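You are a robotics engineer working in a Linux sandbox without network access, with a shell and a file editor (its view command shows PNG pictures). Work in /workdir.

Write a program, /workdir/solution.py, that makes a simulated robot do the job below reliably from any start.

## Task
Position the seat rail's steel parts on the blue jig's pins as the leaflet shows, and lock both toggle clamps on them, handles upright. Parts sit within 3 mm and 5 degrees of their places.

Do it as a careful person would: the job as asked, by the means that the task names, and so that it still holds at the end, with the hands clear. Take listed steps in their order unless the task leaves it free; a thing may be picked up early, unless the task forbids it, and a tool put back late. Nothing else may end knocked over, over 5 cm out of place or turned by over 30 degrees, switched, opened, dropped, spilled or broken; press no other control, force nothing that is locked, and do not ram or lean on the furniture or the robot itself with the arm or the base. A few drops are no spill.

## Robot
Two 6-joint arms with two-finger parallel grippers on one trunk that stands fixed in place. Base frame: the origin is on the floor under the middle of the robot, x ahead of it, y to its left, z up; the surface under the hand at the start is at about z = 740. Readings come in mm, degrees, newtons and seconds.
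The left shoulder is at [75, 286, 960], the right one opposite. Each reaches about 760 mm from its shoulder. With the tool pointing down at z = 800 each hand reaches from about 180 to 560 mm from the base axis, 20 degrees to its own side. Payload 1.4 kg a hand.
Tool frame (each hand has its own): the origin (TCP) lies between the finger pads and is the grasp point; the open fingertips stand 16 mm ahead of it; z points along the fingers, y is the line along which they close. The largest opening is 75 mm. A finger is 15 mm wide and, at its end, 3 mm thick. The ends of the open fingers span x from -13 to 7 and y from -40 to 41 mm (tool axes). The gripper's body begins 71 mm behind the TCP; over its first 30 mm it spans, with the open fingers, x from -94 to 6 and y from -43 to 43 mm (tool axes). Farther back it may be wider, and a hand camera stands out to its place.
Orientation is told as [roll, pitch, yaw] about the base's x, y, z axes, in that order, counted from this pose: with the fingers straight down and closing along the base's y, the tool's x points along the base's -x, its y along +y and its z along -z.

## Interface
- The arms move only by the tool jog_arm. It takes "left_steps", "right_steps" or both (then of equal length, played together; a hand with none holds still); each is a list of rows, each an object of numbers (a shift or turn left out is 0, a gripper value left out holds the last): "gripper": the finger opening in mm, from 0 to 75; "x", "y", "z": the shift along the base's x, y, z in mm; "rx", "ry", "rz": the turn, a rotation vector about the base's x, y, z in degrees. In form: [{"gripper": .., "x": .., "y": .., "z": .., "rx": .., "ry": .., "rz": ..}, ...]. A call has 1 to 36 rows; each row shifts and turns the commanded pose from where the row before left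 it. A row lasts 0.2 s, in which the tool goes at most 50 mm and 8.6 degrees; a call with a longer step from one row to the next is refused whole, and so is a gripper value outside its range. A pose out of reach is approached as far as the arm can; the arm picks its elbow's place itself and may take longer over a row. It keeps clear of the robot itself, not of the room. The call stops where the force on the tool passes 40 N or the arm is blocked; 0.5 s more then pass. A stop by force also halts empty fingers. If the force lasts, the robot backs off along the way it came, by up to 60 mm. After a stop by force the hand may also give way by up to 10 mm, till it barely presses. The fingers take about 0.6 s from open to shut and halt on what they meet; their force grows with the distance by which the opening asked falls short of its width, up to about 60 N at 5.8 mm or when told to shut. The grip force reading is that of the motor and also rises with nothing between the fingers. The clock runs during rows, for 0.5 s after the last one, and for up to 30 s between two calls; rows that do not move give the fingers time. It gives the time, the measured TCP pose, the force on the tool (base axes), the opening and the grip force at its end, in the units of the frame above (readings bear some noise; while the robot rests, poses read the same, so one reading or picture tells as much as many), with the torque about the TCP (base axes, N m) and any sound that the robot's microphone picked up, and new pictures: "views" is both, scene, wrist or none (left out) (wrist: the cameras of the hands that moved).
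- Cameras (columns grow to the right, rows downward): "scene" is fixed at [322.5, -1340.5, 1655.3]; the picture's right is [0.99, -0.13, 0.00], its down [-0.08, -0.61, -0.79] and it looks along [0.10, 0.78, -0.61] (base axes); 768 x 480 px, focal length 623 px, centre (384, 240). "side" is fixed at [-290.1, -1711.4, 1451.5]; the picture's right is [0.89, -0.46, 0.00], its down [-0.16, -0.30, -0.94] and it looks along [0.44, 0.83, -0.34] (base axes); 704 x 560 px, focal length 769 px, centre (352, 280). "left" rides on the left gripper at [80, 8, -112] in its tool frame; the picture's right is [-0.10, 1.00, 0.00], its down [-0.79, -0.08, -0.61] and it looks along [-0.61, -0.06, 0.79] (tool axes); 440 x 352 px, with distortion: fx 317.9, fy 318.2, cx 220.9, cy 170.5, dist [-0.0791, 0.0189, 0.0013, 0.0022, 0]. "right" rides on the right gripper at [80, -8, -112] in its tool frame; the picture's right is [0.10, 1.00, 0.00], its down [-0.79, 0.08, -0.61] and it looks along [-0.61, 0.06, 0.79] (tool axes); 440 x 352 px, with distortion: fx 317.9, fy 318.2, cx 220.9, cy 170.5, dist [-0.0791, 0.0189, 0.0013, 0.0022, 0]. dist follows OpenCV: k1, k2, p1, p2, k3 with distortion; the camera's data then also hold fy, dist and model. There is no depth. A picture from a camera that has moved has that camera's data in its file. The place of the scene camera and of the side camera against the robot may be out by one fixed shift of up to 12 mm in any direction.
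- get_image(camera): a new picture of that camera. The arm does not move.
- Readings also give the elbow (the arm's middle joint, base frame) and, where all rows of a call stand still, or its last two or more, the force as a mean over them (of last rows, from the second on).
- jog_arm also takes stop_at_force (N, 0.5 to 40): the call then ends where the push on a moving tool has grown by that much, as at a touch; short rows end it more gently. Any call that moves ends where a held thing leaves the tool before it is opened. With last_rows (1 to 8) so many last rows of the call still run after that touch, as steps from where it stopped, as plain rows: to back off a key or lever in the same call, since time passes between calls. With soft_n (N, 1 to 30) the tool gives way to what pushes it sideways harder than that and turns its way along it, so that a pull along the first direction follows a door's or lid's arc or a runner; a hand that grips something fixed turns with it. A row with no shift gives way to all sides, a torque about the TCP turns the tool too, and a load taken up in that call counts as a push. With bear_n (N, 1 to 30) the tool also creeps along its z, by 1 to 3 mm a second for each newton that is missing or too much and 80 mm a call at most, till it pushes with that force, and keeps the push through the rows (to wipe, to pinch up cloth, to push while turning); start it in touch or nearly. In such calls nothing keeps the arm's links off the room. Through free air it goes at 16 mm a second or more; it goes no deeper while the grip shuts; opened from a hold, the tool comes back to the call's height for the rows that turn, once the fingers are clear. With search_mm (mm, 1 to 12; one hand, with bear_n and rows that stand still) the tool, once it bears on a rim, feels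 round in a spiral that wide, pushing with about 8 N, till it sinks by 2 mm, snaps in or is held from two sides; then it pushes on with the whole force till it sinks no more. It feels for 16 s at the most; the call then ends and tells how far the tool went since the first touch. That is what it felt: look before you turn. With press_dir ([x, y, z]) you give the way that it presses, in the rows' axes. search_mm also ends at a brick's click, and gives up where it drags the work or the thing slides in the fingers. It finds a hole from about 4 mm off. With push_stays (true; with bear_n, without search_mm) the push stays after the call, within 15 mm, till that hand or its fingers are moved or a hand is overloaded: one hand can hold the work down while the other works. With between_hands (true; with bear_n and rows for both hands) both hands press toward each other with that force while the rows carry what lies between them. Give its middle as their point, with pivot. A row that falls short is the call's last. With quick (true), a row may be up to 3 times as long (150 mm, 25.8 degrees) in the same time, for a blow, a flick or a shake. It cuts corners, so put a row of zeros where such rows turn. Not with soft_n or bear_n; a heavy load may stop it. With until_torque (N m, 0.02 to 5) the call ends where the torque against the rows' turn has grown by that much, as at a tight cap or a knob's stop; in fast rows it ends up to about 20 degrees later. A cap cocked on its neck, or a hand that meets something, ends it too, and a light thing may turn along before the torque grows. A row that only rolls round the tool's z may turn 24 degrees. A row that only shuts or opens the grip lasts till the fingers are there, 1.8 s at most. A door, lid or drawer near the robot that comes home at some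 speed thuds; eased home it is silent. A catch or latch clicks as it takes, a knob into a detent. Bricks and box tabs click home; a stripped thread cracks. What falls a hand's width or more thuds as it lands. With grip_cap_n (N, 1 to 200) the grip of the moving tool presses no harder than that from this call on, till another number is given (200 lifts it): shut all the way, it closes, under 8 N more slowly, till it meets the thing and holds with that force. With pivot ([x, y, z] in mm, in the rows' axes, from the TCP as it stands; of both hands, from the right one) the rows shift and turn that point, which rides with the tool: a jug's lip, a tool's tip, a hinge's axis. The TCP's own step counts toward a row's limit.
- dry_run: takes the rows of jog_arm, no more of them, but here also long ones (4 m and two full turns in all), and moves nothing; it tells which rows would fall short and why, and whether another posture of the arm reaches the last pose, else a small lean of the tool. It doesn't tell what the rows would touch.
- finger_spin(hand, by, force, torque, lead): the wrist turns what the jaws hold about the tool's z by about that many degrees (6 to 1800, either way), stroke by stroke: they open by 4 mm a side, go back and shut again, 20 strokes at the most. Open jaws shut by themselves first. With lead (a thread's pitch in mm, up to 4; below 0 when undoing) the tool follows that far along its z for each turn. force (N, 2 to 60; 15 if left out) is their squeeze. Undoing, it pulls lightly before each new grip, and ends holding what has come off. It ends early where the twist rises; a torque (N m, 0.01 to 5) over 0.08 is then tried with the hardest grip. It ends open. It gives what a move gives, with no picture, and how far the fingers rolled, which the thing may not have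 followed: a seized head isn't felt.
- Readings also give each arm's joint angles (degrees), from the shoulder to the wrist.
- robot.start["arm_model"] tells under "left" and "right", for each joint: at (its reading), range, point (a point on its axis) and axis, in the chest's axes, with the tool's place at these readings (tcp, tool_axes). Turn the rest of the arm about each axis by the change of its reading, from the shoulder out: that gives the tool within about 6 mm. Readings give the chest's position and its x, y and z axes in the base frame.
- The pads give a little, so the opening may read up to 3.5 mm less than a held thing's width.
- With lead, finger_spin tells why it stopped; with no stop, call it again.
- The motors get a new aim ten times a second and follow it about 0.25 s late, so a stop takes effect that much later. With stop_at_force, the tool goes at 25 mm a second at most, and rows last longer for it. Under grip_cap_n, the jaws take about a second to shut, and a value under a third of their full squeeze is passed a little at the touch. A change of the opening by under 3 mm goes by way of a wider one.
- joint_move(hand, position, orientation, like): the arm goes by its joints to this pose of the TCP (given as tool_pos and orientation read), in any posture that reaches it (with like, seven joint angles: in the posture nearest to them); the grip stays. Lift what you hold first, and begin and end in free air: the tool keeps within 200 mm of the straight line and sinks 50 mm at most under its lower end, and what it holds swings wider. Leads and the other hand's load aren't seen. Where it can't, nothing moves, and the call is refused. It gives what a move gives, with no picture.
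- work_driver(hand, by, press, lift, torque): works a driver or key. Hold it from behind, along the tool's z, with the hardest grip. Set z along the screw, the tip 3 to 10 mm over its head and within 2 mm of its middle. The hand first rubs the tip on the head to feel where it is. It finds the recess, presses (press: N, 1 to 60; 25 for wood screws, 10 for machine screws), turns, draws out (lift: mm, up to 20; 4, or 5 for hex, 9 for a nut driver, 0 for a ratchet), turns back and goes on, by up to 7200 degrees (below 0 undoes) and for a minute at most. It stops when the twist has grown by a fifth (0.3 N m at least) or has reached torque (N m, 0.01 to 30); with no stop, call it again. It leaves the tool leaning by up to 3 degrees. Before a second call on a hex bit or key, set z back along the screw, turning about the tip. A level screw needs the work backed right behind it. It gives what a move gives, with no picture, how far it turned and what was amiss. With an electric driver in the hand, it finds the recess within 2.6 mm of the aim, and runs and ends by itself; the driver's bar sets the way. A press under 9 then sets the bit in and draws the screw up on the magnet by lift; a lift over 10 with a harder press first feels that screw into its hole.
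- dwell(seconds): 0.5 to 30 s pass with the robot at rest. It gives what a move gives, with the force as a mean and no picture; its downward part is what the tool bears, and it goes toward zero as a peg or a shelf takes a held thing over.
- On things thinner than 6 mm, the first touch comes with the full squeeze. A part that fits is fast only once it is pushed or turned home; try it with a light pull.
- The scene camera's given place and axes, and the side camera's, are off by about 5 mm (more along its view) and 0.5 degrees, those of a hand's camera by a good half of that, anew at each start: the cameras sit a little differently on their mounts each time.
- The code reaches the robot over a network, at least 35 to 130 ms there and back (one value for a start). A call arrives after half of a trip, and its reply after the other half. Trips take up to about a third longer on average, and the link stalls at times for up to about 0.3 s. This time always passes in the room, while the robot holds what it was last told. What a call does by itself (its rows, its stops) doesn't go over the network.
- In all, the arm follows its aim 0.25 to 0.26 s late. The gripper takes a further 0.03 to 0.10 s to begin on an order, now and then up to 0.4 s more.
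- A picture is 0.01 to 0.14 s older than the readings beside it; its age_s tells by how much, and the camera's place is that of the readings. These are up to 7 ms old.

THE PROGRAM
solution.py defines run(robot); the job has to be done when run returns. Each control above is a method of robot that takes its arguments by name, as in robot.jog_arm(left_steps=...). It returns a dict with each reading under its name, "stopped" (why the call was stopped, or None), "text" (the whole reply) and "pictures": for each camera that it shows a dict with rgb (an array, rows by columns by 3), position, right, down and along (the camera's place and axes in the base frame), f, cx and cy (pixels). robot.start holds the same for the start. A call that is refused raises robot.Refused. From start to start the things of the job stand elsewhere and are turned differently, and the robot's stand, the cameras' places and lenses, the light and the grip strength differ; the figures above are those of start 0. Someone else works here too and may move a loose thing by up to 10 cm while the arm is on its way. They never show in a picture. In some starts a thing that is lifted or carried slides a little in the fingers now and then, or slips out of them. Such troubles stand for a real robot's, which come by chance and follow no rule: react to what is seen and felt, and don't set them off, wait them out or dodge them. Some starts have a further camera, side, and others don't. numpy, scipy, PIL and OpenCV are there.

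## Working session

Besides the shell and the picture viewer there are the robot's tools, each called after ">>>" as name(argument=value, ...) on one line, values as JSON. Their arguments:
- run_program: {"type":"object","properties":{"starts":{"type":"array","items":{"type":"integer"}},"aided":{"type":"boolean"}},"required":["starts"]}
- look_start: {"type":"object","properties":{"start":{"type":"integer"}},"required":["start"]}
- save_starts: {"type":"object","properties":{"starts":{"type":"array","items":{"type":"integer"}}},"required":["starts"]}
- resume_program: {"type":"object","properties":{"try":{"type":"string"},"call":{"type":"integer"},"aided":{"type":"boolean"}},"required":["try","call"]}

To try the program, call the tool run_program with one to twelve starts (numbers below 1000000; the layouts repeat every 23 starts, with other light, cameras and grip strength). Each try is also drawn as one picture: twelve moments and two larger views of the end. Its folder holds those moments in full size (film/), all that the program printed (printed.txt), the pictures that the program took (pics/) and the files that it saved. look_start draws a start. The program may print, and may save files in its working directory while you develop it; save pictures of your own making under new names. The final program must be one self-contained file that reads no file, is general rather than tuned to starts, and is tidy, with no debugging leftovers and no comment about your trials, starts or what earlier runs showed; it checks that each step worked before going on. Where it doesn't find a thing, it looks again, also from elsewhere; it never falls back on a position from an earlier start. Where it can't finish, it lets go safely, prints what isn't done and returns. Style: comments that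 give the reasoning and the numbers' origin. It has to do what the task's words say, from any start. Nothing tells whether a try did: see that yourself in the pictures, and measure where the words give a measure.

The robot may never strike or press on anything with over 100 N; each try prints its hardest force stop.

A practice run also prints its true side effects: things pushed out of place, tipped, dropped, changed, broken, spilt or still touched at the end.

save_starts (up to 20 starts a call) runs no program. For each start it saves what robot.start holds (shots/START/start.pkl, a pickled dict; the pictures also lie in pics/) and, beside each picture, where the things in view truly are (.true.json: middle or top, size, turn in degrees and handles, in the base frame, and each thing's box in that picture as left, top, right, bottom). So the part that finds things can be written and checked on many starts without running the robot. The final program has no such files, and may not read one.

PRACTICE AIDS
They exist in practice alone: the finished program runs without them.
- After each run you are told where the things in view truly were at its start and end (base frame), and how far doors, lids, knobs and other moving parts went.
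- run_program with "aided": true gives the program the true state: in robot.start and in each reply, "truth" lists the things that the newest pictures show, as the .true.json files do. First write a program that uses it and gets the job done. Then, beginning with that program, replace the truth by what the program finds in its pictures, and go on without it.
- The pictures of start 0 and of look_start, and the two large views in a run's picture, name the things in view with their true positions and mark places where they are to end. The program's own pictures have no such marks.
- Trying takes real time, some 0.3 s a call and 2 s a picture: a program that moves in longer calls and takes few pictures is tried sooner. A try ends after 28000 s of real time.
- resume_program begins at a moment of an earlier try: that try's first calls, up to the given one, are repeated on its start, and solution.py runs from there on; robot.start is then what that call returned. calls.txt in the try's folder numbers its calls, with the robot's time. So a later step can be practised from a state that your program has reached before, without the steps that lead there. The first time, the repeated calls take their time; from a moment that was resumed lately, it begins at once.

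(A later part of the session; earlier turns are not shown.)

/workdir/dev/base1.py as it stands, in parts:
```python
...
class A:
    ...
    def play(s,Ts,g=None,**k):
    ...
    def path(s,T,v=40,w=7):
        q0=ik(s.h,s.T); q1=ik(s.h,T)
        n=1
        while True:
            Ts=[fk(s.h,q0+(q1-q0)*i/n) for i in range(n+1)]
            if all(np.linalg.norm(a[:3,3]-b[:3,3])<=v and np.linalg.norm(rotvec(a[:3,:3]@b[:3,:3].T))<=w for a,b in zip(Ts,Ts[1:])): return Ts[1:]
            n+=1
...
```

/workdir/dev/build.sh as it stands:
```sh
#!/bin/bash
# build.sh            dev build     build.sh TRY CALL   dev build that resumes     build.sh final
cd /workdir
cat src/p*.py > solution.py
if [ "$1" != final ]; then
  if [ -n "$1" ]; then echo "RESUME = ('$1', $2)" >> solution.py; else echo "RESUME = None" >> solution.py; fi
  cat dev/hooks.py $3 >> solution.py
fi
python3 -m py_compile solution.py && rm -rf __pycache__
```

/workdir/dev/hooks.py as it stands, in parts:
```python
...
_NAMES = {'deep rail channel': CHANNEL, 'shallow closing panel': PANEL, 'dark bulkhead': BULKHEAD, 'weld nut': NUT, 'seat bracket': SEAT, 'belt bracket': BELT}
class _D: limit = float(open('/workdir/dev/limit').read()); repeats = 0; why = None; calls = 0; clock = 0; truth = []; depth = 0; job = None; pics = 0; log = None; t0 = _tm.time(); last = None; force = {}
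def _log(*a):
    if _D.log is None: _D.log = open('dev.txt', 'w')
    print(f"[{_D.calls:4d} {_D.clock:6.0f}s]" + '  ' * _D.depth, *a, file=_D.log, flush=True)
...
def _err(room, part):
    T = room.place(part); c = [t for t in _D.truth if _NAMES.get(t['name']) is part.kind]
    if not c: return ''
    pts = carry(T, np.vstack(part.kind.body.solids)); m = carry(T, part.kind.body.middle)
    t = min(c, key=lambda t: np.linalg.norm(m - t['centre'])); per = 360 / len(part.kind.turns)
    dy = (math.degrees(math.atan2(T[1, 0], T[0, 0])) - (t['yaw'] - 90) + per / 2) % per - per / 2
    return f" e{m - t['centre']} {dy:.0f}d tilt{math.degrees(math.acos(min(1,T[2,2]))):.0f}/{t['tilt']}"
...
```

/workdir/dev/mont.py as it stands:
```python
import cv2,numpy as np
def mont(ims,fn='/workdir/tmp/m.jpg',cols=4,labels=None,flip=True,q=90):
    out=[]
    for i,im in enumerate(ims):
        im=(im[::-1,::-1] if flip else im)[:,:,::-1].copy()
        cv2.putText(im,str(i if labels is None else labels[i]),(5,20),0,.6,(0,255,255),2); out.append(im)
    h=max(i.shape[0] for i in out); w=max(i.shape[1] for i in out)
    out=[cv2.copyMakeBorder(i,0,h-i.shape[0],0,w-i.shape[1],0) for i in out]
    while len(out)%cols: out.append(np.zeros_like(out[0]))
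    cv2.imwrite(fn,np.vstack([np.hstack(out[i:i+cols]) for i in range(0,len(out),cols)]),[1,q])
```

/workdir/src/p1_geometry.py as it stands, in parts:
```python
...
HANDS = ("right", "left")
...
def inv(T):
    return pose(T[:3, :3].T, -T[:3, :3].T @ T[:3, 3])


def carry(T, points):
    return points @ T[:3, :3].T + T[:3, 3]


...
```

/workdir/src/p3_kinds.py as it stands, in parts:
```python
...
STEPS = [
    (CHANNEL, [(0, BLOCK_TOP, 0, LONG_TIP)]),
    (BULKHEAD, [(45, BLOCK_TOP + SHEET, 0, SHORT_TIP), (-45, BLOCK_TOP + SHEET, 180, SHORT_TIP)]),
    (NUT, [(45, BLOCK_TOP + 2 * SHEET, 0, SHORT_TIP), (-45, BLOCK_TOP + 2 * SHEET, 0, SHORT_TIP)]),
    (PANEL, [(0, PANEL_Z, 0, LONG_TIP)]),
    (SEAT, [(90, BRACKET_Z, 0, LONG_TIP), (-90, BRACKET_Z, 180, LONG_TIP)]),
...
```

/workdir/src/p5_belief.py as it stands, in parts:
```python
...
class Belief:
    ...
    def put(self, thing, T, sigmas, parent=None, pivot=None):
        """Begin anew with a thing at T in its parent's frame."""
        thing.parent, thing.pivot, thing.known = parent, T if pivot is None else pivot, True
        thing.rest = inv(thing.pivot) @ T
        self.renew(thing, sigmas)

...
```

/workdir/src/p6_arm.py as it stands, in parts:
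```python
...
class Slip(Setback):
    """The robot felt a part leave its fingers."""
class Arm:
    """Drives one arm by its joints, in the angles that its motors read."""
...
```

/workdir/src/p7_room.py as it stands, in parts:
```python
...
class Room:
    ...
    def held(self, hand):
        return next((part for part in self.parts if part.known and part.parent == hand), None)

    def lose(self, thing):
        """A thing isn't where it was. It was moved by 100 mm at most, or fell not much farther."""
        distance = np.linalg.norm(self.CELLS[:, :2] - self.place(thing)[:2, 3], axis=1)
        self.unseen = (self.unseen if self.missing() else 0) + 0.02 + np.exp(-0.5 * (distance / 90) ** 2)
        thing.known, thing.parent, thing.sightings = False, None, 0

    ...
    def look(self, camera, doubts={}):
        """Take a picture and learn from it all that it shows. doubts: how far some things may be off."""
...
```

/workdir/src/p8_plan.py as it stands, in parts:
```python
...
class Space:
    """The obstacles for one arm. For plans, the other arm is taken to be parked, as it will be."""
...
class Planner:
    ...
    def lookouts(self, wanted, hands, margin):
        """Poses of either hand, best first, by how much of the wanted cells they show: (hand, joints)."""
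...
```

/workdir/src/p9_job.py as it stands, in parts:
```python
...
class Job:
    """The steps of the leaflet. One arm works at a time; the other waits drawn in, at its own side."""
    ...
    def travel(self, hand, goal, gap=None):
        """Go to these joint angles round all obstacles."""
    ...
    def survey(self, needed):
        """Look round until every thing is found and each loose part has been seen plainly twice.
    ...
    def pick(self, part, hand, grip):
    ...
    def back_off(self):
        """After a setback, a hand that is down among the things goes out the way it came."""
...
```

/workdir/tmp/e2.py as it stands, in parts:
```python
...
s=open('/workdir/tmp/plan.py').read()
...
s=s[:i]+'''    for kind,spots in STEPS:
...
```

```bash
cd /workdir; cat src/p1* src/p3*
```

```text
"""Load the seat rail's steel parts on the blue jig's pins and lock both toggle clamps.

The arms are soft and truly lie up to 6 degrees from where they are read, while a
hole has to meet its pin within 3 mm. So everything is done by sight:

* Wire models of the fingers, the jig and the parts are fitted to the edges in the
  pictures, and one Kalman filter turns these fits into the places of the things and
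  the errors of the arms and cameras.
* For each part a grip is chosen that is within reach and clear both where the part
  lies and on its pins. Where there is none, the part is first set down elsewhere.
* Every step is checked in a new picture before the next one begins.

Units are mm and degrees; a pose is a 4 x 4 matrix.
"""
import contextlib
import functools
import itertools
import math
from typing import NamedTuple

import cv2
import numpy as np
from scipy.sparse.csgraph import dijkstra
from scipy.spatial import ConvexHull
from scipy.spatial.distance import cdist

TABLE_Z = 740.0  # from the robot's data sheet; the filter takes up the last millimetres
HANDS = ("right", "left")
SIDE = {"right": 1.0, "left": -1.0}  # the left arm is the mirror image of the right one
RANDOM = np.random.default_rng(0)
UP = np.array([0.0, 0.0, 1.0])


# ---------------------------------------------------------------------------- poses

def rx(angle):
    c, s = math.cos(math.radians(angle)), math.sin(math.radians(angle))
    return np.array([[1, 0, 0], [0, c, -s], [0, s, c]])


def ry(angle):
    c, s = math.cos(math.radians(angle)), math.sin(math.radians(angle))
    return np.array([[c, 0, s], [0, 1, 0], [-s, 0, c]])


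def rz(angle):
    c, s = math.cos(math.radians(angle)), math.sin(math.radians(angle))
    return np.array([[c, -s, 0], [s, c, 0], [0, 0, 1]])


def pose(R=None, p=(0, 0, 0)):
    T = np.eye(4)
    T[:3, 3] = p
    if R is not None:
        T[:3, :3] = R
    return T


def shift(x=0.0, y=0.0, z=0.0):
    return pose(None, (x, y, z))


def lying(x, y, yaw):
    """The pose of a thing that lies on the table."""
    return pose(rz(yaw), (x, y, TABLE_Z))


def inv(T):
    return pose(T[:3, :3].T, -T[:3, :3].T @ T[:3, 3])


def carry(T, points):
    return points @ T[:3, :3].T + T[:3, 3]


def twist(v):
    """The pose for a shift and a rotation vector."""
    return pose(cv2.Rodrigues(np.radians(np.array(v[3:6], float)))[0], v[:3])


def untwist(T):
    """The shift and the rotation vector of a pose that is turned by well under 180 degrees."""
    axis = np.array([T[2, 1] - T[1, 2], T[0, 2] - T[2, 0], T[1, 0] - T[0, 1]]) / 2
    sine = np.linalg.norm(axis)
    angle = math.degrees(math.atan2(sine, (np.trace(T[:3, :3]) - 1) / 2))
    return np.concatenate([T[:3, 3], axis * (angle / sine if sine > 1e-12 else 0.0)])


def unit(v):
    return v / (np.linalg.norm(v, axis=-1, keepdims=True) + 1e-12)


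def apart(A, B):
    return np.linalg.norm(A[:3, 3] - B[:3, 3])


# ------------------------------------------------------------------------ kinematics
# The link sizes and joint ranges are those of the robot's arm model, written in closed
# form: joint 1 swings the arm's plane, joints 2 to 4 bend in it, 5 and 6 tilt and roll.

DOWN = np.diag([-1.0, 1.0, -1.0])  # the tool's axes at orientation [0, 0, 0]
UPPER_ARM, FOREARM, FOREARM_BEND, WRIST = 264.0, 252.24, 13.76, 74.0
WRIST_TO_TCP = np.array([44.0, 0.0, 166.3])
# The ranges, less 3 degrees for the friction that a command has to overcome. The elbow
# is straight at 13.8 degrees, where a small step of the tool would need a large one of it.
JOINT_MIN = np.array([-120.0, -60.0, 27.0, -85.0, 15.0, -114.0])
JOINT_MAX = np.array([120.0, 115.0, 165.0, 85.0, 165.0, 114.0])
HOPELESS = -19.0  # a leeway that no error of the arm makes up for; for the elbow, 25 mm beyond its reach


def arm_points(hand, q):
    """Shoulder, elbow, end of the forearm and wrist centre."""
    angles = np.radians([90.0, q[1], q[1] + q[2] - FOREARM_BEND, q[1] + q[2] + q[3]])
    lengths = np.array([20.0, UPPER_ARM, FOREARM, WRIST])
    out, up = np.cumsum(lengths * np.sin(angles)), np.cumsum(lengths * np.cos(angles))
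    swing = math.radians(SIDE[hand] * q[0])
    return np.array([60 + out * math.cos(swing), out * math.sin(swing) - 300 * SIDE[hand], 960 + up]).T


def forward(hand, q):
    s = SIDE[hand]
    R = rz(s * q[0]) @ ry(q[1] + q[2] + q[3] - 180) @ rx(s * (90 - q[4])) @ DOWN @ rz(s * q[5])
    return pose(R, arm_points(hand, q)[3] + R @ WRIST_TO_TCP)


def inverse(hand, T):
    """The joint angles (elbow up) for a pose or an array of poses. Where it is too far, the elbow's angle goes on below straight."""
    s = SIDE[hand]
    x, y, z = (T[..., :3, 3] - T[..., :3, :3] @ WRIST_TO_TCP - (60, -300 * s, 960)).T
    span, (Rx, Ry, Rz) = np.hypot(x, y), (T[..., :3, :3] @ DOWN).T
    sideways = [(x * axis[1] - y * axis[0]) / span for axis in (Rx, Ry, Rz)]  # out of the arm's plane
    tilt, roll = np.arctan2(-sideways[2], np.hypot(*sideways[:2])), np.arctan2(*sideways[:2])
    bend = np.arctan2((x * Rz[0] + y * Rz[1]) / span, Rz[2]) + np.pi
    out, up = span - 20 - WRIST * np.sin(bend), z - WRIST * np.cos(bend)
    cosine = (out ** 2 + up ** 2 - UPPER_ARM ** 2 - FOREARM ** 2) / (2 * UPPER_ARM * FOREARM)
    fold, beyond = np.arccos(np.clip(cosine, -1, 1)), np.maximum(cosine - 1, 0) / 2
    shoulder = np.arctan2(out, up) - np.arctan2(FOREARM * np.sin(fold), UPPER_ARM + FOREARM * np.cos(fold))
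    q = np.degrees([s * np.arctan2(y, x), shoulder, fold - beyond, bend - shoulder - fold, -s * tilt, -s * roll]).T
    return q + (0, 0, FOREARM_BEND, -FOREARM_BEND, 90, 0)


def levers(q):
    """Measures of how far out the arm's weight hangs from joints 2 to 5."""
    upper, fore, wrist, tilt = np.sin(np.radians([q[1], q[1] + q[2] - FOREARM_BEND, q[1] + q[2] + q[3], q[4] - 90]))
    return np.array([upper + 0.6 * fore + 0.2 * wrist, fore + 0.4 * wrist, wrist, tilt])


def leeway(q):
    """How far the joints are from the nearest end of their ranges; below 0 out of reach."""
    return np.minimum(q - JOINT_MIN, JOINT_MAX - q).min(-1)


def read_joints(reply, hand):
    """Joint angles from the tool's pose, which is read more finely than they are."""
    roll, pitch, yaw = reply[hand + "_orientation"]
    return inverse(hand, pose(rz(yaw) @ ry(pitch) @ rx(roll) @ DOWN, reply[hand + "_tool_pos"]))


class Kind:
    """What is known of one sort of thing, in its own frame: y along the rail, z up from the table.

    colour: which colour map marks it. symmetry: the turn that leaves it looking the same.
    holes: the lower mouths of the holes that have to meet the pins.
    """

    def __init__(self, name, solids, curves=(), colour="steel", symmetry=360, holes=(), pinches=(), step=2.0, marks=None, fringe=None):
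        self.name, self.colour, self.pinches = name, colour, pinches
        self.turns = [pose(rz(angle)) for angle in range(0, 360, symmetry)]
        self.holes = np.array(holes, float)
        self.body = Body(solids)
        self.wire = Wire(self.body, curves, step)
        self.skin = self.body.skin(3 * step)
        volumes = [hull.volume for hull in self.body.hulls]
        self.weight = 7.7e-5 * sum(volumes)  # newtons, of steel
        self.centre = np.average([V.mean(0) for V in solids], axis=0, weights=volumes)
        # How far off (mm and degrees) it may be when it has only been noticed on the table, or nudged.
        # A long thing looks much the same when shifted along itself.
        size = (self.body.high - self.body.low)[:2]
        self.spread = np.r_[np.minimum(4 + size ** 2 / 2000, 30), 0.3, 0.1, 0.1, 1 + 270 / self.body.radius]
        # For the search: spots that show its colour, and spots of bare table round it.
        self.marks = RANDOM.permutation(self.skin if marks is None else marks)[:60]
        (x0, y0, _), (x1, y1, _) = self.body.low - 2 - 2 * step, self.body.high + 2 + 2 * step
        corners = np.array([(x0, y0, 0), (x1, y0, 0), (x1, y1, 0), (x0, y1, 0)])
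        self.fringe = np.vstack(np.linspace(corners, np.roll(corners, 1, 0), 10, endpoint=False)) if fringe is None else fringe


class Pinch(NamedTuple):
    """Where the fingertips can hold a part."""

    spot: tuple  # between the fingertips, at the height of their lower corners
    axis: float  # the turn of the closing axis from y
    width: float  # below 0, the jaws spread to hold
    skew: float  # the jaws may come this much askew and lean by half that; closing, they square the part to themselves
    cost: float = 0.0  # how much worse it is than the part's best pinch
    pitches: tuple = tuple(range(-30, 51, 10))  # of the hand, about the closing axis
    in_holes: bool = False
    sloping: bool = False  # on faces that wedge the part out of the jaws, so that only friction holds it


def through(x, y, z, radius):
    """A hole in an upright sheet whose middle is at y."""
    return [rim((x, y, z), radius, (0, s, 0)) for s in (-1, 1)]


# All sizes below were measured by fitting these wire models to close pictures.
BLOCK_TOP, LONG_TIP, SHORT_TIP = 34.0, 90.0, 58.0
CHANNEL_DEPTH, PANEL_DEPTH, SKIRT = 24.2, 13.8, 11.2  # from underside to underside

JIG = Kind(
    "jig",
    [box(-61, 61, -204, 204, 0, 12.1)]
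    + both_ends([box(-22.7, 22.7, y - 9, y + 9, 12.1, BLOCK_TOP) for y in (22, 67, 108)]
                + [box(-23.4, 23.4, 143.5, 193, 12.1, 73.5)])
    + [lathe(y, [(8.05, 12.1), (8.05, 29.2)]) for y in (-90, -45, 0, 45, 90)]
    + [lathe(y, [(r, 29.2), (r, 78), (1.5, LONG_TIP)]) for y, r in ((-90, 5), (0, 4), (90, 5))]
    + [lathe(y, [(5, 29.2), (5, 47.5), (1.5, SHORT_TIP)]) for y in (-45, 45)],
    [(np.array([[x, y, 12.3] for x, y in ((-58.4, -65.4), (-58.4, 65.4), (-44, 65.4), (-44, -65.4), (-58.4, -65.4))]),
      np.array([0, 0, 1.0]))]  # the label
    + [rim((x, y, 13.2), 6.8) for x in (-47.7, 47.7) for y in (-191.2, 191.2)],  # the bolts
    colour="blue", step=4.0, marks=[(x, y, 12) for x in (-54, -36, 36, 54) for y in range(-196, 197, 28)])

CHANNEL = Kind(
    "channel", hat(-120, 120, (26.45, 0), (28.9, CHANNEL_DEPTH), 42.1),
    [rim((0, y, SHEET / 2), r) for y, r in ((-90, 4.9), (-45, 6.75), (0, 6.75), (45, 6.75), (90, 4.9))],
    symmetry=180, holes=[(0, -90, 0), (0, 90, 0)], step=3.0,
    # Too wide for the jaws: they spread against the inner walls instead.
    pinches=[Pinch((0, y, 9), 90, -43, 8) for y in (0, 22)])

PANEL = Kind(
    "panel", hat(-120, 120, (22.8, PANEL_DEPTH), (25.0, 0), 41.5),
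    [rim((0, y, PANEL_DEPTH + SHEET / 2), r) for y, r in ((-90, 4.4), (-45, 11.3), (0, 5.4), (45, 11.3), (90, 4.4))],
    symmetry=180, holes=[(0, y, PANEL_DEPTH) for y in (-90, 90)], step=3.0,
    # Its only upright faces within the jaws' span are the rims of its two big holes. The tapering
    # fingers fit in there with both corners of their tips just under the sheet, best at 12 degrees.
    pinches=[Pinch((0, 0, 12 - 0.19 * pitch), 0, 71, 0, abs(pitch - 12) / 10, (pitch,), in_holes=True) for pitch in (0, 6, 12, 17)]
    + [Pinch((0, 0, 4.5), 90, 48, 8, 4, sloping=True)])

BULKHEAD = Kind(
    "bulkhead",
    [box(-24.3, 24.3, -15.9, 18.8, 0, SHEET), ear(18.8, 20.4, 24.3, 0, 22.4, 5.9)],
    [rim((0, 0, SHEET / 2), 5.4)] + through(0, 19.6, 12.8, 4.9),
    colour="dark", holes=[(0, 0, 0)],
    pinches=[Pinch((x, 19.6, 8), 0, SHEET, 45) for x in (-4, 0, 4)] + [Pinch((0, 18, 3.5), 90, 48.6, 5, 2)])

NUT = Kind(
    "nut", [lathe(0, [(10.9, 0), (10.9, 9.6)], sides=6)], [rim((0, 0, 9.6), 4.85)],
    symmetry=60, holes=[(0, 0, 0)], pinches=[Pinch((0, 0, 2.5), 0, 19, 25)], step=1.5)

SEAT = Kind(
    "seat bracket", hat(-20, 29.5, (23.6, SKIRT), (26.1, 0)) + [ear(-21.6, -20, 16.7, 10.6, 39.2, 5.9)],
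    [rim((0, 0, SKIRT + SHEET / 2), 4.6)] + through(0, -20.8, 29, 5.2),
    holes=[(0, 0, SKIRT)],
    pinches=[Pinch((0, -20.8, 19), 0, SHEET, 45), Pinch((0, -20.8, 17), 90, 33.4, 5, 2), Pinch((0, 2, 3), 90, 51, 15, 4, sloping=True)])

BELT = Kind(
    "belt bracket", hat(-14.9, 14.9, (23.5, SKIRT), (25.8, 0)) + both_ends([ear(14.9, 16.5, 12.5, 10.6, 34.8, 5.8)]),
    [rim((0, 0, SKIRT + SHEET / 2), 3.7)] + through(0, -15.7, 24.8, 4.4) + through(0, 15.7, 24.8, 4.4),
    colour="yellow", symmetry=180, holes=[(0, 0, SKIRT)],
    pinches=[Pinch((0, 0, 15), 0, 33, 20), Pinch((0, 15.7, 22), 0, SHEET, 45, 1), Pinch((0, 15.7, 16), 90, 25, 5, 2),
             Pinch((0, 0, 3), 90, 50, 15, 4, sloping=True)])


def on_board(spots):
    """Points of the leaflet from (across, up its face); it leans back by 29.6 degrees from its foot line."""
    return np.array([(0.494 * up, across, 0.869 * up) for across, up in spots])


LEAFLET = Kind(
    "leaflet", [np.vstack([on_board(itertools.product((-213, 213), (0, 305))) + (d, 0, 0) for d in (0, 1.5)])],
    [(on_board([(-10, 19.5), (-193.4, 19.5), (-193.4, 74.3), (-10, 74.3), (-10, 19.5)]), np.array([-0.869, 0, 0.494]))],  # its dark plan view
    colour="white", step=7.0, marks=on_board(itertools.product(range(-200, 201, 50), (8, 100, 190, 295))),
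    fringe=np.vstack([on_board(itertools.product((-230, 230), range(0, 200, 25))), [(-18, y, 0) for y in range(-210, 211, 30)]]))

# The leaflet's order, and each part's places as (pin, height, turn, the pin's tip): bulkheads
# with their walls outward, seat brackets with their lugs toward the middle.
PANEL_Z = BLOCK_TOP + CHANNEL_DEPTH + SHEET
BRACKET_Z = PANEL_Z + PANEL_DEPTH + SHEET - SKIRT
STEPS = [
    (CHANNEL, [(0, BLOCK_TOP, 0, LONG_TIP)]),
    (BULKHEAD, [(45, BLOCK_TOP + SHEET, 0, SHORT_TIP), (-45, BLOCK_TOP + SHEET, 180, SHORT_TIP)]),
    (NUT, [(45, BLOCK_TOP + 2 * SHEET, 0, SHORT_TIP), (-45, BLOCK_TOP + 2 * SHEET, 0, SHORT_TIP)]),
    (PANEL, [(0, PANEL_Z, 0, LONG_TIP)]),
    (SEAT, [(90, BRACKET_Z, 0, LONG_TIP), (-90, BRACKET_Z, 180, LONG_TIP)]),
    (BELT, [(0, BRACKET_Z, 0, LONG_TIP)]),
]

# A toggle clamp's moving parts when locked, about its axle: grip, lever, arm, spindle and pad.
CLAMP = Kind(
    "clamp", [lathe(0, [(7.5, 53), (8.6, 96), (5, 98.5)]), box(-6.3, 6.3, -7, 7, 9, 53), box(-6.5, 6.5, -64.5, -14, -4.5, 4.5),
              lathe(-55, [(2.4, -22), (2.4, 15)]), lathe(-55, [(8.5, -30), (8.5, -22)])], step=2.5)
CLAMP_FOOT = Body([slab(12, [(-17, -35), (26, -35), (-9, 9), (15, 9)])])
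CLAMP_AXLES = [pose(rz(turn)) @ shift(0, 165, 108) for turn in (0, 180)]
CLAMP_OPEN = 88.0  # from upright, outward
HANDLE, HANDLE_AT = 17.0, 80.0  # the grip's thickness, and its middle from the axle
PINCH = np.array([-3.0, 0.0, 6.0])  # the spot between the pads that holds it

# The robot's own shelf under its shoulders, and 8 mm round it: the robot refuses to come within 6 mm.
SHELF = Body([box(-88, 168, -438, 438, 792, 868)])

# The gripper in the tool frame. A finger is a wedge: (z, back, front, thickness) from the tip up.
FINGER_LEVELS = [(16.2, -7.7, 6.7, 2.4), (-10, -32, 6, 7.5), (-48, -72, 5, 25), (-60, -88, 4.6, 26.5)]
FINGER = [np.array([[x, y, z] for z, back, front, thick in pair for x in (back, front) for y in (0, thick)])
          for pair in zip(FINGER_LEVELS, FINGER_LEVELS[1:])]
FINGERTIP, HALF_TIP = np.array([-0.5, 0.0, 16.2]), 7.2
PALM = Body([box(-94, 6, -43, 43, -84, -60), box(-94, -70, -18, 18, -114, -84)])


def balls(points, radius):
    return np.c_[points, np.broadcast_to(radius, len(points))]


def carry_balls(T, cloud):
    return balls(carry(T, cloud[:, :3]), cloud[:, 3])


# For the clearance tests the hand is a cloud of balls (x, y, z, radius). The farther from the
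# fingertips, the less exact is the model, and the more room the balls add to it.
FINGER_BALLS = np.vstack([balls(Body([V]).skin(step), room) for V, step, room in zip(FINGER, (5, 9, 20), (0, 1.5, 4))])
BODY_BALLS = np.vstack([balls(PALM.skin(15), 5), balls(np.linspace((-44, 0, -110), (-44, 0, -185), 4), 37),  # palm and motors
                        balls(np.linspace((0, 0, -122), (65, 0, -122), 6), 14), balls([(87, -8, -122), (87, 8, -122)], 23)])  # the camera on its stalk
ROUGH_BALLS = np.array([(-35, 0, -50, 90), (-44, 0, -160, 55), (20, 0, -122, 30), (80, 0, -122, 40)])  # a hand that is kept well away from


def camera_mount(hand):
    """The hand camera in the tool frame, from the robot's data sheet."""
    s = SIDE[hand]
    U, _, Vt = np.linalg.svd(np.c_[[0.1 * s, 1, 0], [-0.79, 0.08 * s, -0.61], [-0.61, 0.06 * s, 0.79]])
    return pose(U @ Vt, (80, -8 * s, -112))


MOUNT = {hand: camera_mount(hand) for hand in HANDS}


def finger_pair(points, gap):
    """Points or balls of one finger, for both at this opening."""
    across = np.arange(points.shape[1]) == 1
    out = points + across * gap / 2
    return [out, np.where(across, -out, out)]


def clearance(body, T, cloud):
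    """How near a cloud of balls comes to a body at T."""
    return (body.distance(carry(inv(T), cloud[:, :3])) - cloud[:, 3]).min(initial=math.inf)


@functools.lru_cache(maxsize=64)
def hand_balls(gap):
    return np.vstack(finger_pair(FINGER_BALLS, gap) + [BODY_BALLS])


def link_balls(hand, q):
    """Six balls each for the arm's column, upper arm and forearm, and one for the wrist's motor."""
    shoulder, elbow, end, wrist = arm_points(hand, q)
    links = (((60, -300 * SIDE[hand], 895), shoulder, 48), (shoulder, elbow, 40), (elbow, end, 42))
    motor = wrist + rz(SIDE[hand] * q[0]) @ ry(q[1] + q[2] + q[3]) @ (-60, 0, 0)
    return np.vstack([balls(np.linspace(a, b, 6), r) for a, b, r in links] + [np.append(motor, 45)])
```

```bash
cd /workdir; cat dev/hooks.py dev/wraps.py; cat dev/env.py dev/replay.py; cat dev/lg
```

```text
# ======================================================================= DEV HOOKS
import pickle as _pk, time as _tm, os as _os, traceback as _tb, io as _io, sys as _sys
np.set_printoptions(precision=1, suppress=True, linewidth=200)
_NAMES = {'deep rail channel': CHANNEL, 'shallow closing panel': PANEL, 'dark bulkhead': BULKHEAD, 'weld nut': NUT, 'seat bracket': SEAT, 'belt bracket': BELT}
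class _D: limit = float(open('/workdir/dev/limit').read()); repeats = 0; why = None; calls = 0; clock = 0; truth = []; depth = 0; job = None; pics = 0; log = None; t0 = _tm.time(); last = None; force = {}
def _log(*a):
    if _D.log is None: _D.log = open('dev.txt', 'w')
    print(f"[{_D.calls:4d} {_D.clock:6.0f}s]" + '  ' * _D.depth, *a, file=_D.log, flush=True)
class _Robot:
    def __init__(s, r): s.r = r; s.start = r.start; s.Refused = r.Refused
    def __getattr__(s, n):
        f = getattr(s.r, n)
        def g(**k):
            if _D.clock > _D.limit or _D.repeats > 5: raise KeyboardInterrupt
            rep = f(**k); _D.calls += 1; _D.clock = rep.get('clock', _D.clock); _D.last = rep
            if n == 'get_image':
                t = rep.get('truth'); _D.truth = (t.get('things', []) if isinstance(t, dict) else t) or []
            if n != 'get_image' and (rep.get('stopped') or any(w in rep['text'] for w in ('reach', 'short', 'sound', 'heard', 'thud', 'click'))):
                _log('!!', rep.get('stopped'), '|', ' / '.join(l for l in rep['text'].split('\n') if not l.startswith(('left_', 'right_', 'chest', 'clock', 'stopped in')))[:400])
            return rep
        return g
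def _desc(a):
    if isinstance(a, Thing): return a.kind.name
    if isinstance(a, Kind): return a.name
    if isinstance(a, str): return a
    if isinstance(a, Place): return f"{'jig' if a.jig else 'table'}{a.pose[:3,3]}@{math.degrees(math.atan2(a.pose[1,0],a.pose[0,0])):.0f}"
    if isinstance(a, Grip): return f"grip(w{a.pinch.width} pitch{-math.degrees(math.asin(a.pose[2,0])):.0f}" + ('' if np.allclose(a.pose, a.coming) else f" askew{untwist(inv(a.pose)@a.coming)[3:].round()} way{a.way}") + ')'
    if isinstance(a, (int, float)): return f"{a:.1f}"
    return ''
def _wrap(cls, name, after=None):
    f = getattr(cls, name)
    def g(s, *a, **k):
        if not after: _log(name, *filter(None, map(_desc, a)))
        _D.depth += 1; c = _tm.process_time(); n = _D.calls
        try: r = f(s, *a, **k)
        except Setback as e:
            _D.depth -= 1; _log(name, 'SETBACK', e)
            if _D.depth == 0: _D.repeats = _D.repeats + 1 if str(e) == _D.why else 0; _D.why = str(e)
            raise
        _D.depth -= 1
        if after: _log(name, after(s, r, *a, **k), f"({_D.calls-n} calls, cpu {_tm.process_time()-c:.1f})")
        return r
    setattr(cls, name, g)
def _cl(room, c):
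    return f" angle {room.angle(c, CLAMP_AXLES[room.clamps.index(c)]):.1f} true {[t['now'] for t in _D.truth if t['name'].endswith('clamp')]}"
def _err(room, part):
    T = room.place(part); c = [t for t in _D.truth if _NAMES.get(t['name']) is part.kind]
    if not c: return ''
    pts = carry(T, np.vstack(part.kind.body.solids)); m = carry(T, part.kind.body.middle)
    t = min(c, key=lambda t: np.linalg.norm(m - t['centre'])); per = 360 / len(part.kind.turns)
    dy = (math.degrees(math.atan2(T[1, 0], T[0, 0])) - (t['yaw'] - 90) + per / 2) % per - per / 2
    return f" e{m - t['centre']} {dy:.0f}d tilt{math.degrees(math.acos(min(1,T[2,2]))):.0f}/{t['tilt']}"
def _after_look(room, view, camera, doubts={}):
    k = 2 if camera in HANDS else 1
    im = (255 * (view.rgb / 255.) ** 0.7).astype(np.uint8); im[view.mask > 0] = im[view.mask > 0] * 0.8
    im = cv2.resize(im, None, fx=k, fy=k, interpolation=cv2.INTER_CUBIC); out = []
    for th in [room.jig, room.leaflet] + room.clamps + room.parts:
        if not th.known: continue
        T = inv(room.belief.camera(camera)) @ room.place(th); tr = Trace(view, th.kind, T, room.blockers(camera, th))
        if len(tr.points):
            for u in (tr.at(T)[0] + .5) * k - .5: cv2.circle(im, tuple(np.rint(u * 16).astype(int)), 10, (255, 0, 0) if th.fit else (0, 255, 255), -1, cv2.LINE_AA, 4)
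        if th.fit and (th.parent in HANDS or th in doubts or th is room.jig or (th in room.parts and th.parent is None and th.sightings < 2 and th.fit.share > .6)):
            out.append(f"{th.kind.name[:5]}{'*' if th.parent in HANDS else ''} q{th.fit.quality:.2f} sh{th.fit.share:.1f} s{th.fit.surprise:.0f}{'D' if th.fit.doubt is not None else ''}" + (_err(room, th) if th in room.parts else _cl(room, th) if th in room.clamps else ''))
        elif th in doubts: out.append(f"{th.kind.name[:5]} NOFIT")
    _os.makedirs('ov', exist_ok=True); cv2.imwrite(f'ov/{_D.calls:04d}.jpg', im[..., ::-1], [1, 88])
    _save(f'ov/{_D.calls:04d}.pkl', dict(before=_D.before, picture=_D.last['pictures'][camera], camera=camera, truth=_D.truth, doubts=[(([room.jig, room.leaflet] + room.clamps + room.parts).index(t), d) for t, d in doubts.items()]))
    return f"{camera}: " + '; '.join(out) + (f" missing {[t.kind.name[:4] for t in room.missing()]}" if room.missing() else '')
_G = {k: v for k, v in globals().items() if isinstance(v, Kind)}
_CLS = {k: v for k, v in globals().items() if isinstance(v, type) and k[0] != '_'}
class _P(_pk.Pickler):
    def persistent_id(s, o):
        if isinstance(o, Kind): return next(k for k, v in _G.items() if v is o)
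        if isinstance(o, _Robot): return 'robot'
        if isinstance(o, type) and _CLS.get(o.__name__) is o: return 'class ' + o.__name__
        if isinstance(o, View) and not hasattr(o, '_keep'): return 'none'
class _U(_pk.Unpickler):
    def persistent_load(s, i): return s.robot if i == 'robot' else None if i == 'none' else _CLS[i[6:]] if i.startswith('class ') else _G[i]
def _dumps(o):
    b = _io.BytesIO(); _P(b).dump(o); return b.getvalue()
def _loads(b, robot):
    u = _U(_io.BytesIO(b)); u.robot = robot; return u.load()
def _save(fn, o): open(fn, 'wb').write(_pk.dumps(o))
_look = Room.look
def _look2(s, *a, **k):
    _D.before = _dumps(_D.job); return _look(s, *a, **k)
Room.look = _look2
_wrap(Room, 'look', _after_look)
exec(open('/workdir/dev/wraps.py').read())
def _lenses(job, robot):
    job.room.lenses = {h: View(h, _pk.loads(open('/workdir/tmp/lens.pkl', 'rb').read())[h]) for h in HANDS}
    for v in job.room.lenses.values(): v.mask[300:] = 1; v.mask[200:, :110] = 1; v.mask[200:, 330:] = 1
_run, _Job = run, Job
def run(robot):
    global Job
    robot = _Robot(robot); _os.makedirs('ov', exist_ok=True)
    if RESUME:
        d = _pk.load(open(f'/workdir/runs/{RESUME[0]}/ov/{RESUME[1]:04d}.pkl', 'rb')); _D.calls = RESUME[1] - 1
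        job = _loads(d['before'], robot); _lenses(job, robot)
    else: job = _Job(robot)
    if 'experiment' in globals(): _D.job = job; return experiment(job, robot)
    _D.job = job; Job = lambda r: job; work = job.work
    def work2():
        try: work()
        except Exception: _log(_tb.format_exc()); print(_tb.format_exc()[-500:]); raise
    _Job.work = lambda s: work2()
    try: _run(robot)
    except KeyboardInterrupt: print('DEV STOP')
    print(f"END calls {_D.calls} clock {_D.clock:.0f} cpu {_tm.process_time():.0f} real {_tm.time() - _D.t0:.0f}")
for _n in ('survey', 'pick', 'put', 'back_off', 'look_at', 'lock'): _wrap(Job, _n)
_wrap(Job, 'travel', lambda s, r, hand, goal, gap=None: f"{hand} {s.belief.tool(hand)[:3,3]} q{goal.round()} off{s.arms[hand].q-goal} legs{getattr(_D,'legs',0)}")
_wrap(Job, 'settle', lambda s, r, hand, aim, spots, tol, free=True: f"tol {tol} miss {np.array(s.miss(hand,aim,spots))} sag{s.arms[hand].sag}")
_wrap(Job, 'press', lambda s, r, hand, aim, spots, tol: f"tol {tol} miss {np.array(s.miss(hand,aim,spots))}")
_wrap(Job, 'slide', lambda s, r, hand, aim: f"miss {untwist(inv(aim)@s.belief.tool(hand))} F{np.array(_D.last[hand+'_wrist_force'])}")
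_wrap(Arm, 'nudge', lambda s, r, goal, shake=False: f"{'shake ' if shake else ''}off {s.q-goal} dp {forward(s.hand,s.q)[:3,3]-forward(s.hand,goal)[:3,3]} F{np.array(_D.last[s.hand+'_wrist_force'])}")
_wrap(Arm, 'grip', lambda s, r, gap, force=200: f"{gap} cap {force:.0f} -> {s.gap} {_D.last[s.hand+'_gripper_force']}N")
_wrap(Planner, 'next_move', lambda s, r, parts: f"{s.room.place(r[1])[:3,3]} -> " + ' '.join(map(_desc, r)))
_wrap(Job, 'seated', lambda s, r, part, hand, place: f"{r} {part.kind.name} {untwist(inv(s.planner.pose_of(place)) @ s.room.place(part))}")
_route = Space.route
def _route2(s, goal, cloud, margin):
    r = _route(s, goal, cloud, margin); _D.legs = r and [round(x[1]) for x in r]
    if r is None: _log('ROUTE None', margin); _save(f'ov/route{_D.calls:04d}.pkl', dict(before=_dumps(_D.job), hand=s.hand, goal=goal, cloud=cloud, margin=margin))
    return r
Space.route = _route2
_anchor = Arm.anchor
def _anchor2(s):
    q, n = s.q, _D.calls; _anchor(s)
    if _D.calls == n or np.abs(s.q - q).max() > 0.5: _log('anchor', 'REFUSED' if _D.calls == n else s.q - q)
Arm.anchor = _anchor2
import sys,pickle,glob,time,os,json; sys.path.insert(0,'/workdir/dev')
for f in sorted(glob.glob('/workdir/src/p*.py')): exec(compile(open(f).read(),f,'exec'))
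from mont import mont
np.set_printoptions(precision=2,suppress=True,linewidth=170)
def draw(view,items,k=2,gamma=0.7,crop=None,mask=False):
    im=(255*(view.rgb/255.)**gamma).astype(np.uint8)
    if mask: im[view.mask>0]//=2
    im=cv2.resize(im,None,fx=k,fy=k,interpolation=cv2.INTER_CUBIC); allp=[]
    for kind,T,*rest in items:
        tr=Trace(view,kind,T,rest[0] if rest else ())
        if not len(tr.points): continue
        uv=(tr.at(T)[0]+.5)*k-.5; allp.append(uv)
        for u in uv: cv2.circle(im,tuple(np.rint(u*16).astype(int)),10,rest[1] if len(rest)>1 else (255,0,0),-1,cv2.LINE_AA,4)
    if crop and allp:
        c=(allp[0].min(0)+allp[0].max(0))/2; x=int(np.clip(c[0]-crop/2,0,im.shape[1]-crop)); y=int(np.clip(c[1]-crop/2,0,im.shape[0]-crop)); im=im[y:y+crop,x:x+crop]
    return im
KIND={'deep rail channel':CHANNEL,'shallow closing panel':PANEL,'dark bulkhead':BULKHEAD,'weld nut':NUT,'seat bracket':SEAT,'belt bracket':BELT}
LAY=pickle.load(open('/workdir/tmp/layouts.pkl','rb')); LAY[20]['jig']=(588,22,45)
K2={'channel':CHANNEL,'panel':PANEL,'bulkhead':BULKHEAD,'nut':NUT,'seat':SEAT,'belt':BELT}
def truths(s):
    out=[]
    for n,x,y,yaw in LAY[s%23]['parts']:
        if n in K2: k=K2[n]; out.append((k,lying(x,y,yaw-90)@shift(0,-k.body.middle[1],0)))
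    return out
def calviews(s):
    for e in pickle.load(open(f'/workdir/tmp/cal{s}.pkl','rb')):
        v=View(e['hand'],e['pic']); v.mask=e['mask']; v.cam=e['cam']; v.e=e; v.s=s; yield v
# load the Job as it was before a picture:  job,d = state('011_start3',106)
exec(open('/workdir/dev/env.py').read())
RESUME=None
_h=open('/workdir/dev/hooks.py').read()
exec(_h[:_h.index('_look = Room.look')]); exec(_h[_h.index('def _lenses'):_h.index('def run(robot)')])
class Stub:
    def __init__(s,d): s.d=d
    def get_image(s,camera): return {'pictures':{camera:s.d['picture']}}
def state(run,call):
    d=pickle.load(open(f'/workdir/runs/{run}/ov/{call:04d}.pkl','rb')); r=Stub(d); job=_loads(d['before'],r); _lenses(job,r); _D.truth=d['truth']
    room=job.room; things=[room.jig,room.leaflet]+room.clamps+room.parts; d['doubts']={things[i]:x for i,x in d['doubts']}
    return job,d
#!/bin/bash
# lg RUN FROM TO [exclude regex]
awk -v a=${2:-0} -v b=${3:-99999} '{ if (match($0,/^\[ *[0-9]+/)) n=substr($0,2,RLENGTH-1)+0; if (n>=a && n<=b) print }' /workdir/runs/$1/dev.txt | grep -v -E "${4:-nudge|travel|look_at|survey|slide|settle}" | sed -E 's/ \([0-9]+ calls, cpu [0-9]\.[0-9]\)//; s/sag\[.*//; s/ +/ /g; s/\[ /[/g; s/\. / /g; s/ [0-9]+s\]/]/' | cut -c1-${W:-170}
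```

```bash
cd /workdir; cat src/p2*; cat tmp/plan.py; ls runs/039_start56 runs/039_start56/* | head -30
```

```text
# ---------------------------------------------------------------------------- shapes

SHEET = 1.6  # thickness of the steel


def box(x0, x1, y0, y1, z0, z1):
    return np.array(list(itertools.product((x0, x1), (y0, y1), (z0, z1))), float)


def lathe(y, profile, sides=12):
    """An upright round body on the y axis, from (radius, height) pairs."""
    a = np.arange(sides) * 2 * np.pi / sides
    return np.vstack([np.c_[r * np.cos(a), y + r * np.sin(a), np.full(sides, z)] for r, z in profile])


def slab(half_x, outline):
    """A body that is a (y, z) outline drawn out along x."""
    return np.array([[x, y, z] for x in (-half_x, half_x) for y, z in outline], float)


def ear(y0, y1, half_x, z0, z1, cut):
    """An upright plate across the rail, with its top corners cut off."""
    outline = ((half_x, z0), (half_x, z1 - cut), (half_x - cut, z1))
    return np.array([[s * x, y, z] for y in (y0, y1) for s in (-1, 1) for x, z in outline], float)


def hat(y0, y1, web, foot, brim=None):
    """A sheet folded along y: a level web, two sloping walls and, with a brim, two flanges.

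    web and foot are (outer half width, height of the underside) at the two ends of a wall.
    """
    (x0, z0), (x1, z1) = web, foot
    ends = ((x0, z0 + SHEET), (x1, z1)) if z1 > z0 else ((x0, z0), (x1, z1 + (SHEET if brim else 0)))
    wall = np.array([[x - d, y, z] for x, z in ends for d in (0, SHEET) for y in (y0, y1)])
    flange = [box(x1 - SHEET, brim, y0, y1, z1, z1 + SHEET)] if brim else []
    return [box(-x0, x0, y0, y1, z0, z0 + SHEET)] + both_sides([wall] + flange)


def rim(centre, radius, normal=(0, 0, 1)):
    """The outline of a hole, in a face that looks along z or y."""
    a = np.arange(17) * np.pi / 8
    second = np.cross(normal, (1, 0, 0))
    return centre + radius * (np.outer(np.cos(a), (1, 0, 0)) + np.outer(np.sin(a), second)), np.array(normal, float)


def both_ends(solids):
    return solids + [V * (1, -1, 1) for V in solids]


def both_sides(solids):
    return solids + [V * (-1, 1, 1) for V in solids]


class Body:
    """A union of convex solids, each given by its corners."""

    def __init__(self, solids):
        self.solids = solids
        self.hulls = [ConvexHull(V) for V in solids]
        faces = [h.equations[np.unique(h.equations.round(4), axis=0, return_index=True)[1]] for h in self.hulls]
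        self.planes = np.vstack(faces).astype(np.float32)
        self.starts = np.cumsum([0] + [len(f) for f in faces[:-1]])
        corners = np.vstack(solids)
        self.low, self.high = corners.min(0), corners.max(0)
        self.middle, self.radius = (self.low + self.high) / 2, np.linalg.norm(self.high - self.low) / 2

    def distance(self, points):
        """At most the distance of each point from the body; below 0 inside it."""
        heights = self.planes[:, :3] @ points.T.astype(np.float32) + self.planes[:, 3:]
        return np.min([h.max(0) for h in np.split(heights, self.starts[1:])], axis=0)

    def hides(self, eye, points):
        """Whether the body lies between the eye and each point."""
        rays = points - eye
        length = np.linalg.norm(rays, axis=1, keepdims=True)
        rate = (rays / length).astype(np.float32) @ self.planes[:, :3].T
        rate[np.abs(rate) < 1e-7] = 1e-7
        t = -(self.planes[:, :3] @ eye + self.planes[:, 3] + 0.05).astype(np.float32) / rate
        enter = np.maximum.reduceat(np.where(rate < 0, t, 0), self.starts, axis=1)
        leave = np.minimum.reduceat(np.where(rate > 0, t, 1e6), self.starts, axis=1)
        return ((enter < leave) & (enter < length - 0.6)).any(1)

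    def skin(self, step):
        """Points on the surface, about one step apart."""
        points = list(self.solids)
        for V, hull in zip(self.solids, self.hulls):
            for corners in V[hull.simplices]:
                n = int(np.linalg.norm(corners - np.roll(corners, 1, 0), axis=1).max() / step * 2) + 1
                weights = [(i, j, n - i - j) for i in range(n + 1) for j in range(n + 1 - i)]
                points.append(np.array(weights) @ corners / n)
        points = np.vstack(points)
        return points[np.unique(np.rint(points / step), axis=0, return_index=True)[1]]


class Wire:
    """Sample points along the edges that a body shows in a picture."""

    ROUND, SHARP, DRAWN = range(3)  # seen only as an outline; a fold; a hole or a mark

    def __init__(self, body, curves, step):
        edges = [(a, b, n, n, self.DRAWN) for V, n in curves for a, b in zip(V, V[1:])]
        for V, hull in zip(body.solids, body.hulls):
            normals = hull.equations[:, :3]
            for face, (corners, neighbours) in enumerate(zip(V[hull.simplices], hull.neighbors)):
                for k, other in enumerate(neighbours):
                    flatness = normals[face] @ normals[other]
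                    if other > face and flatness < 0.999:
                        edges.append((corners[k - 1], corners[k - 2], normals[face], normals[other],
                                      self.ROUND if flatness > 0.8 else self.SHARP))
        a, b, n1, n2, sort = map(np.array, zip(*edges))
        length = np.linalg.norm(b - a, axis=1)
        count = np.ceil(length / step).astype(int)
        k = np.repeat(np.arange(len(a)), count)
        along = np.concatenate([(np.arange(c) + 0.5) / c for c in count])
        points, ways = a[k] + along[:, None] * (b - a)[k], unit(b - a)[k]
        # Where two solids join flush, half or all of a small circle round the edge is metal.
        metal = sum(body.distance(points + 0.2 * (math.cos(t) * n1[k] + math.sin(t) * np.cross(ways, n1[k]))) < 0
                    for t in (np.arange(8) + 0.5) * np.pi / 4)
        real = (sort[k] != self.SHARP) | ((metal != 4) & (metal < 7))
        self.points, self.ways, self.n1, self.n2, self.sort, self.span = (
            v[real] for v in (points, ways, n1[k], n2[k], sort[k], (length / count)[k]))
        # A hole's outline is seen halfway through the sheet; whether it shows is tested on the face.
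        self.probes = self.points + self.n1 * (self.sort == self.DRAWN)[:, None] * SHEET / 2


exec(open('/workdir/dev/replay.py').read())
LEAF=pickle.load(open('/workdir/tmp/leaf.pkl','rb'))
class R:
    def __init__(s,d): s.start=d
    def get_image(s,camera): return {'pictures':{camera:s.start['pictures'][camera]}}
def world(s):
    j=Job(R(pickle.load(open(f'/workdir/shots/{s}/start.pkl','rb')))); room=j.room; b=j.belief; s%=23
    b.put(room.jig,lying(*LAY[s]['jig']),[1]*6); b.put(room.leaflet,LEAF[s],[1]*6)
    for c,a in zip(room.clamps,CLAMP_AXLES): b.put(c,a@pose(rx(-88)),[1]*6,parent=room.jig)
    for k,T in truths(s): b.put(next(p for p in room.parts if p.kind is k and not p.known),T,[1]*6)
    room.note_ground()
    room.jig_views=dict.fromkeys(HANDS,5)
    return j
def gd(g):
    return f"p{-math.degrees(math.asin(g.pose[2,0])):.0f}"+('' if np.allclose(g.coming,g.pose) else 's%d,%d,%d'%(*untwist(inv(g.pose)@g.coming)[[5,3]],math.degrees(math.acos(g.way[2]))))+('W' if g.pinch.sloping else 'e' if g.pinch.cost==2 else '')
if __name__=='__main__' and len(sys.argv)>1:
  for s in map(int,sys.argv[1:]):
    j=world(s); room=j.room; out=[]; t=time.time(); loaded=[]
    for kind,spots in STEPS:
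        for it in range(10):
            if not room.vacant(kind): break
            todo=[p for p in room.loose() if p.kind is kind]; t1=time.time()
            try: c,p,h,g,pl=j.planner.next_move(todo)
            except Setback:
                for p,pl in zip(todo,room.vacant(kind)):
                    out.append(f"**{kind.name[:4]}{room.place(p)[:2,3].round()}**"); j.belief.put(p,pl.pose,[1]*6,parent=room.jig); room.loaded[p]=pl
                break
            j.belief.put(p,pl.pose,[1]*6,parent=pl.jig)
            out.append(f"{p.kind.name[:2]}{h[0].upper()}{c:.0f}{gd(g)}{'' if pl.jig else '>'}"+(f'({time.time()-t1:.0f}s)' if time.time()-t1>10 else ''))
            if pl.jig: room.loaded[p]=min(room.places[kind],key=lambda o:apart(o.pose,pl.pose))
    for c,a in zip(room.clamps,CLAMP_AXLES):
        try: h,arc=j.planner.swing(c,a); out.append(h[0].upper()); j.belief.put(c,a,[1]*6,parent=room.jig)
        except Setback: out.append('**clamp**')
    print(s,f'{time.time()-t:.0f}s',*out,flush=True)
runs/039_start56/calls.txt
runs/039_start56/dev.txt
runs/039_start56/film.png
runs/039_start56/printed.txt
runs/039_start56/solution.py

runs/039_start56:
calls.txt
dev.txt
film
film.png
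ov
pics
printed.txt
solution.py

runs/039_start56/film:
00_0s.png
01_44s.png
02_94s.png
03_137s.png
04_195s.png
05_284s.png
06_397s.png
07_553s.png
08_773s.png
09_909s.png
10_1070s.png
11_1214s.png
```

```bash
cd /workdir; cat >> dev/wraps.py <<'EOF'
_D.inject = float(open('/workdir/dev/inject').read()); _D.carry = False; _D.rng = np.random.default_rng()
_glide, _travel = Arm.glide, Job.travel
def _travel2(s, hand, goal, gap=None):
    _D.carry = s.room.held(hand)
    try: return _travel(s, hand, goal, gap)
    finally: _D.carry = False
def _glide2(s, path, gap=None):
    if not _D.carry or _D.rng.random() > _D.inject: return _glide(s, path, gap)
    qs = [s.q] + [q for q, _ in path]; L = np.cumsum([0] + [np.linalg.norm((b - a) * Space.LEVERS) for a, b in zip(qs, qs[1:])])
    at = L[-1] * _D.rng.uniform(0.1, 0.8); k = int(np.searchsorted(L, at))
    _glide(s, path[:k - 1] + [(qs[k - 1] + (qs[k] - qs[k - 1]) * (at - L[k - 1]) / (L[k] - L[k - 1]), path[k - 1][1])], gap)
    _log('INJECT drop', _D.carry.kind.name, _D.job.room.place(_D.carry)[:3, 3], 'jig frame', (inv(_D.job.room.place(_D.job.room.jig)) @ _D.job.room.place(_D.carry))[:3, 3])
    s.grip(_D.carry.grip.wide); s.play([s.aim] * 3)
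    raise Slip('left the tool (injected)')
Arm.glide, Job.travel = _glide2, _travel2
EOF
echo 1 > dev/inject
cat > tmp/x11.py <<'EOF'
def experiment(job, robot):
    room = job.room
    try:
        job.survey([k for k, _ in STEPS])
        order = [p for p in room.parts if p.kind.body.radius < 100]; _D.rng.shuffle(order)
        big = [p for p in room.parts if p.kind.body.radius > 100]; _D.rng.shuffle(big)
        for part in order + big:
            try:
                if not part.known: continue
                moves = job.planner.moves(part, False)
                if not moves: continue
                _, part, hand, grip, place = moves[0]
                job.pick(part, hand, grip)
                job.put(part, hand, place)
            except Slip:
                at = room.place(part); room.lose(part); job.back_off(); first = _D.calls
                for n in range(3):
                    wanted = np.exp(-0.5 * np.square((room.CELLS - at[:3, 3])[:, :2] / 50).sum(1))
                    for h, goal in job.planner.lookouts(wanted, [hand], 23)[2 * n:2 * n + 3]:
                        try: job.travel(h, goal, 75)
                        except Setback: continue
                        room.look(h); break
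                    c = [t for t in _D.truth if _NAMES.get(t['name']) is part.kind]
                    if c:
                        t = min(c, key=lambda t: np.linalg.norm(at[:2, 3] - t['centre'][:2]))
                        _log('DROP', first, n, part.kind.name, 'from', at[:3, 3], 'true', t['centre'], 'tilt', t['tilt'], 'size', t.get('size'), 'known', part.known, _err(room, part) if part.known else '')
                if not part.known: room.parts.remove(part)
            except Setback as e:
                _log('skip', e)
                try:
                    job.back_off()
                    for p in filter(None, map(room.held, HANDS)):
                        job.arms[p.parent].grip(p.grip.wide); room.lose(p); room.parts.remove(p)
                except Setback: pass
    except KeyboardInterrupt: print('DEV STOP')
    print('END', _D.clock)
EOF
echo 900 > dev/limit; dev/build.sh "" "" tmp/x11.py
```

```text
(no output)
```

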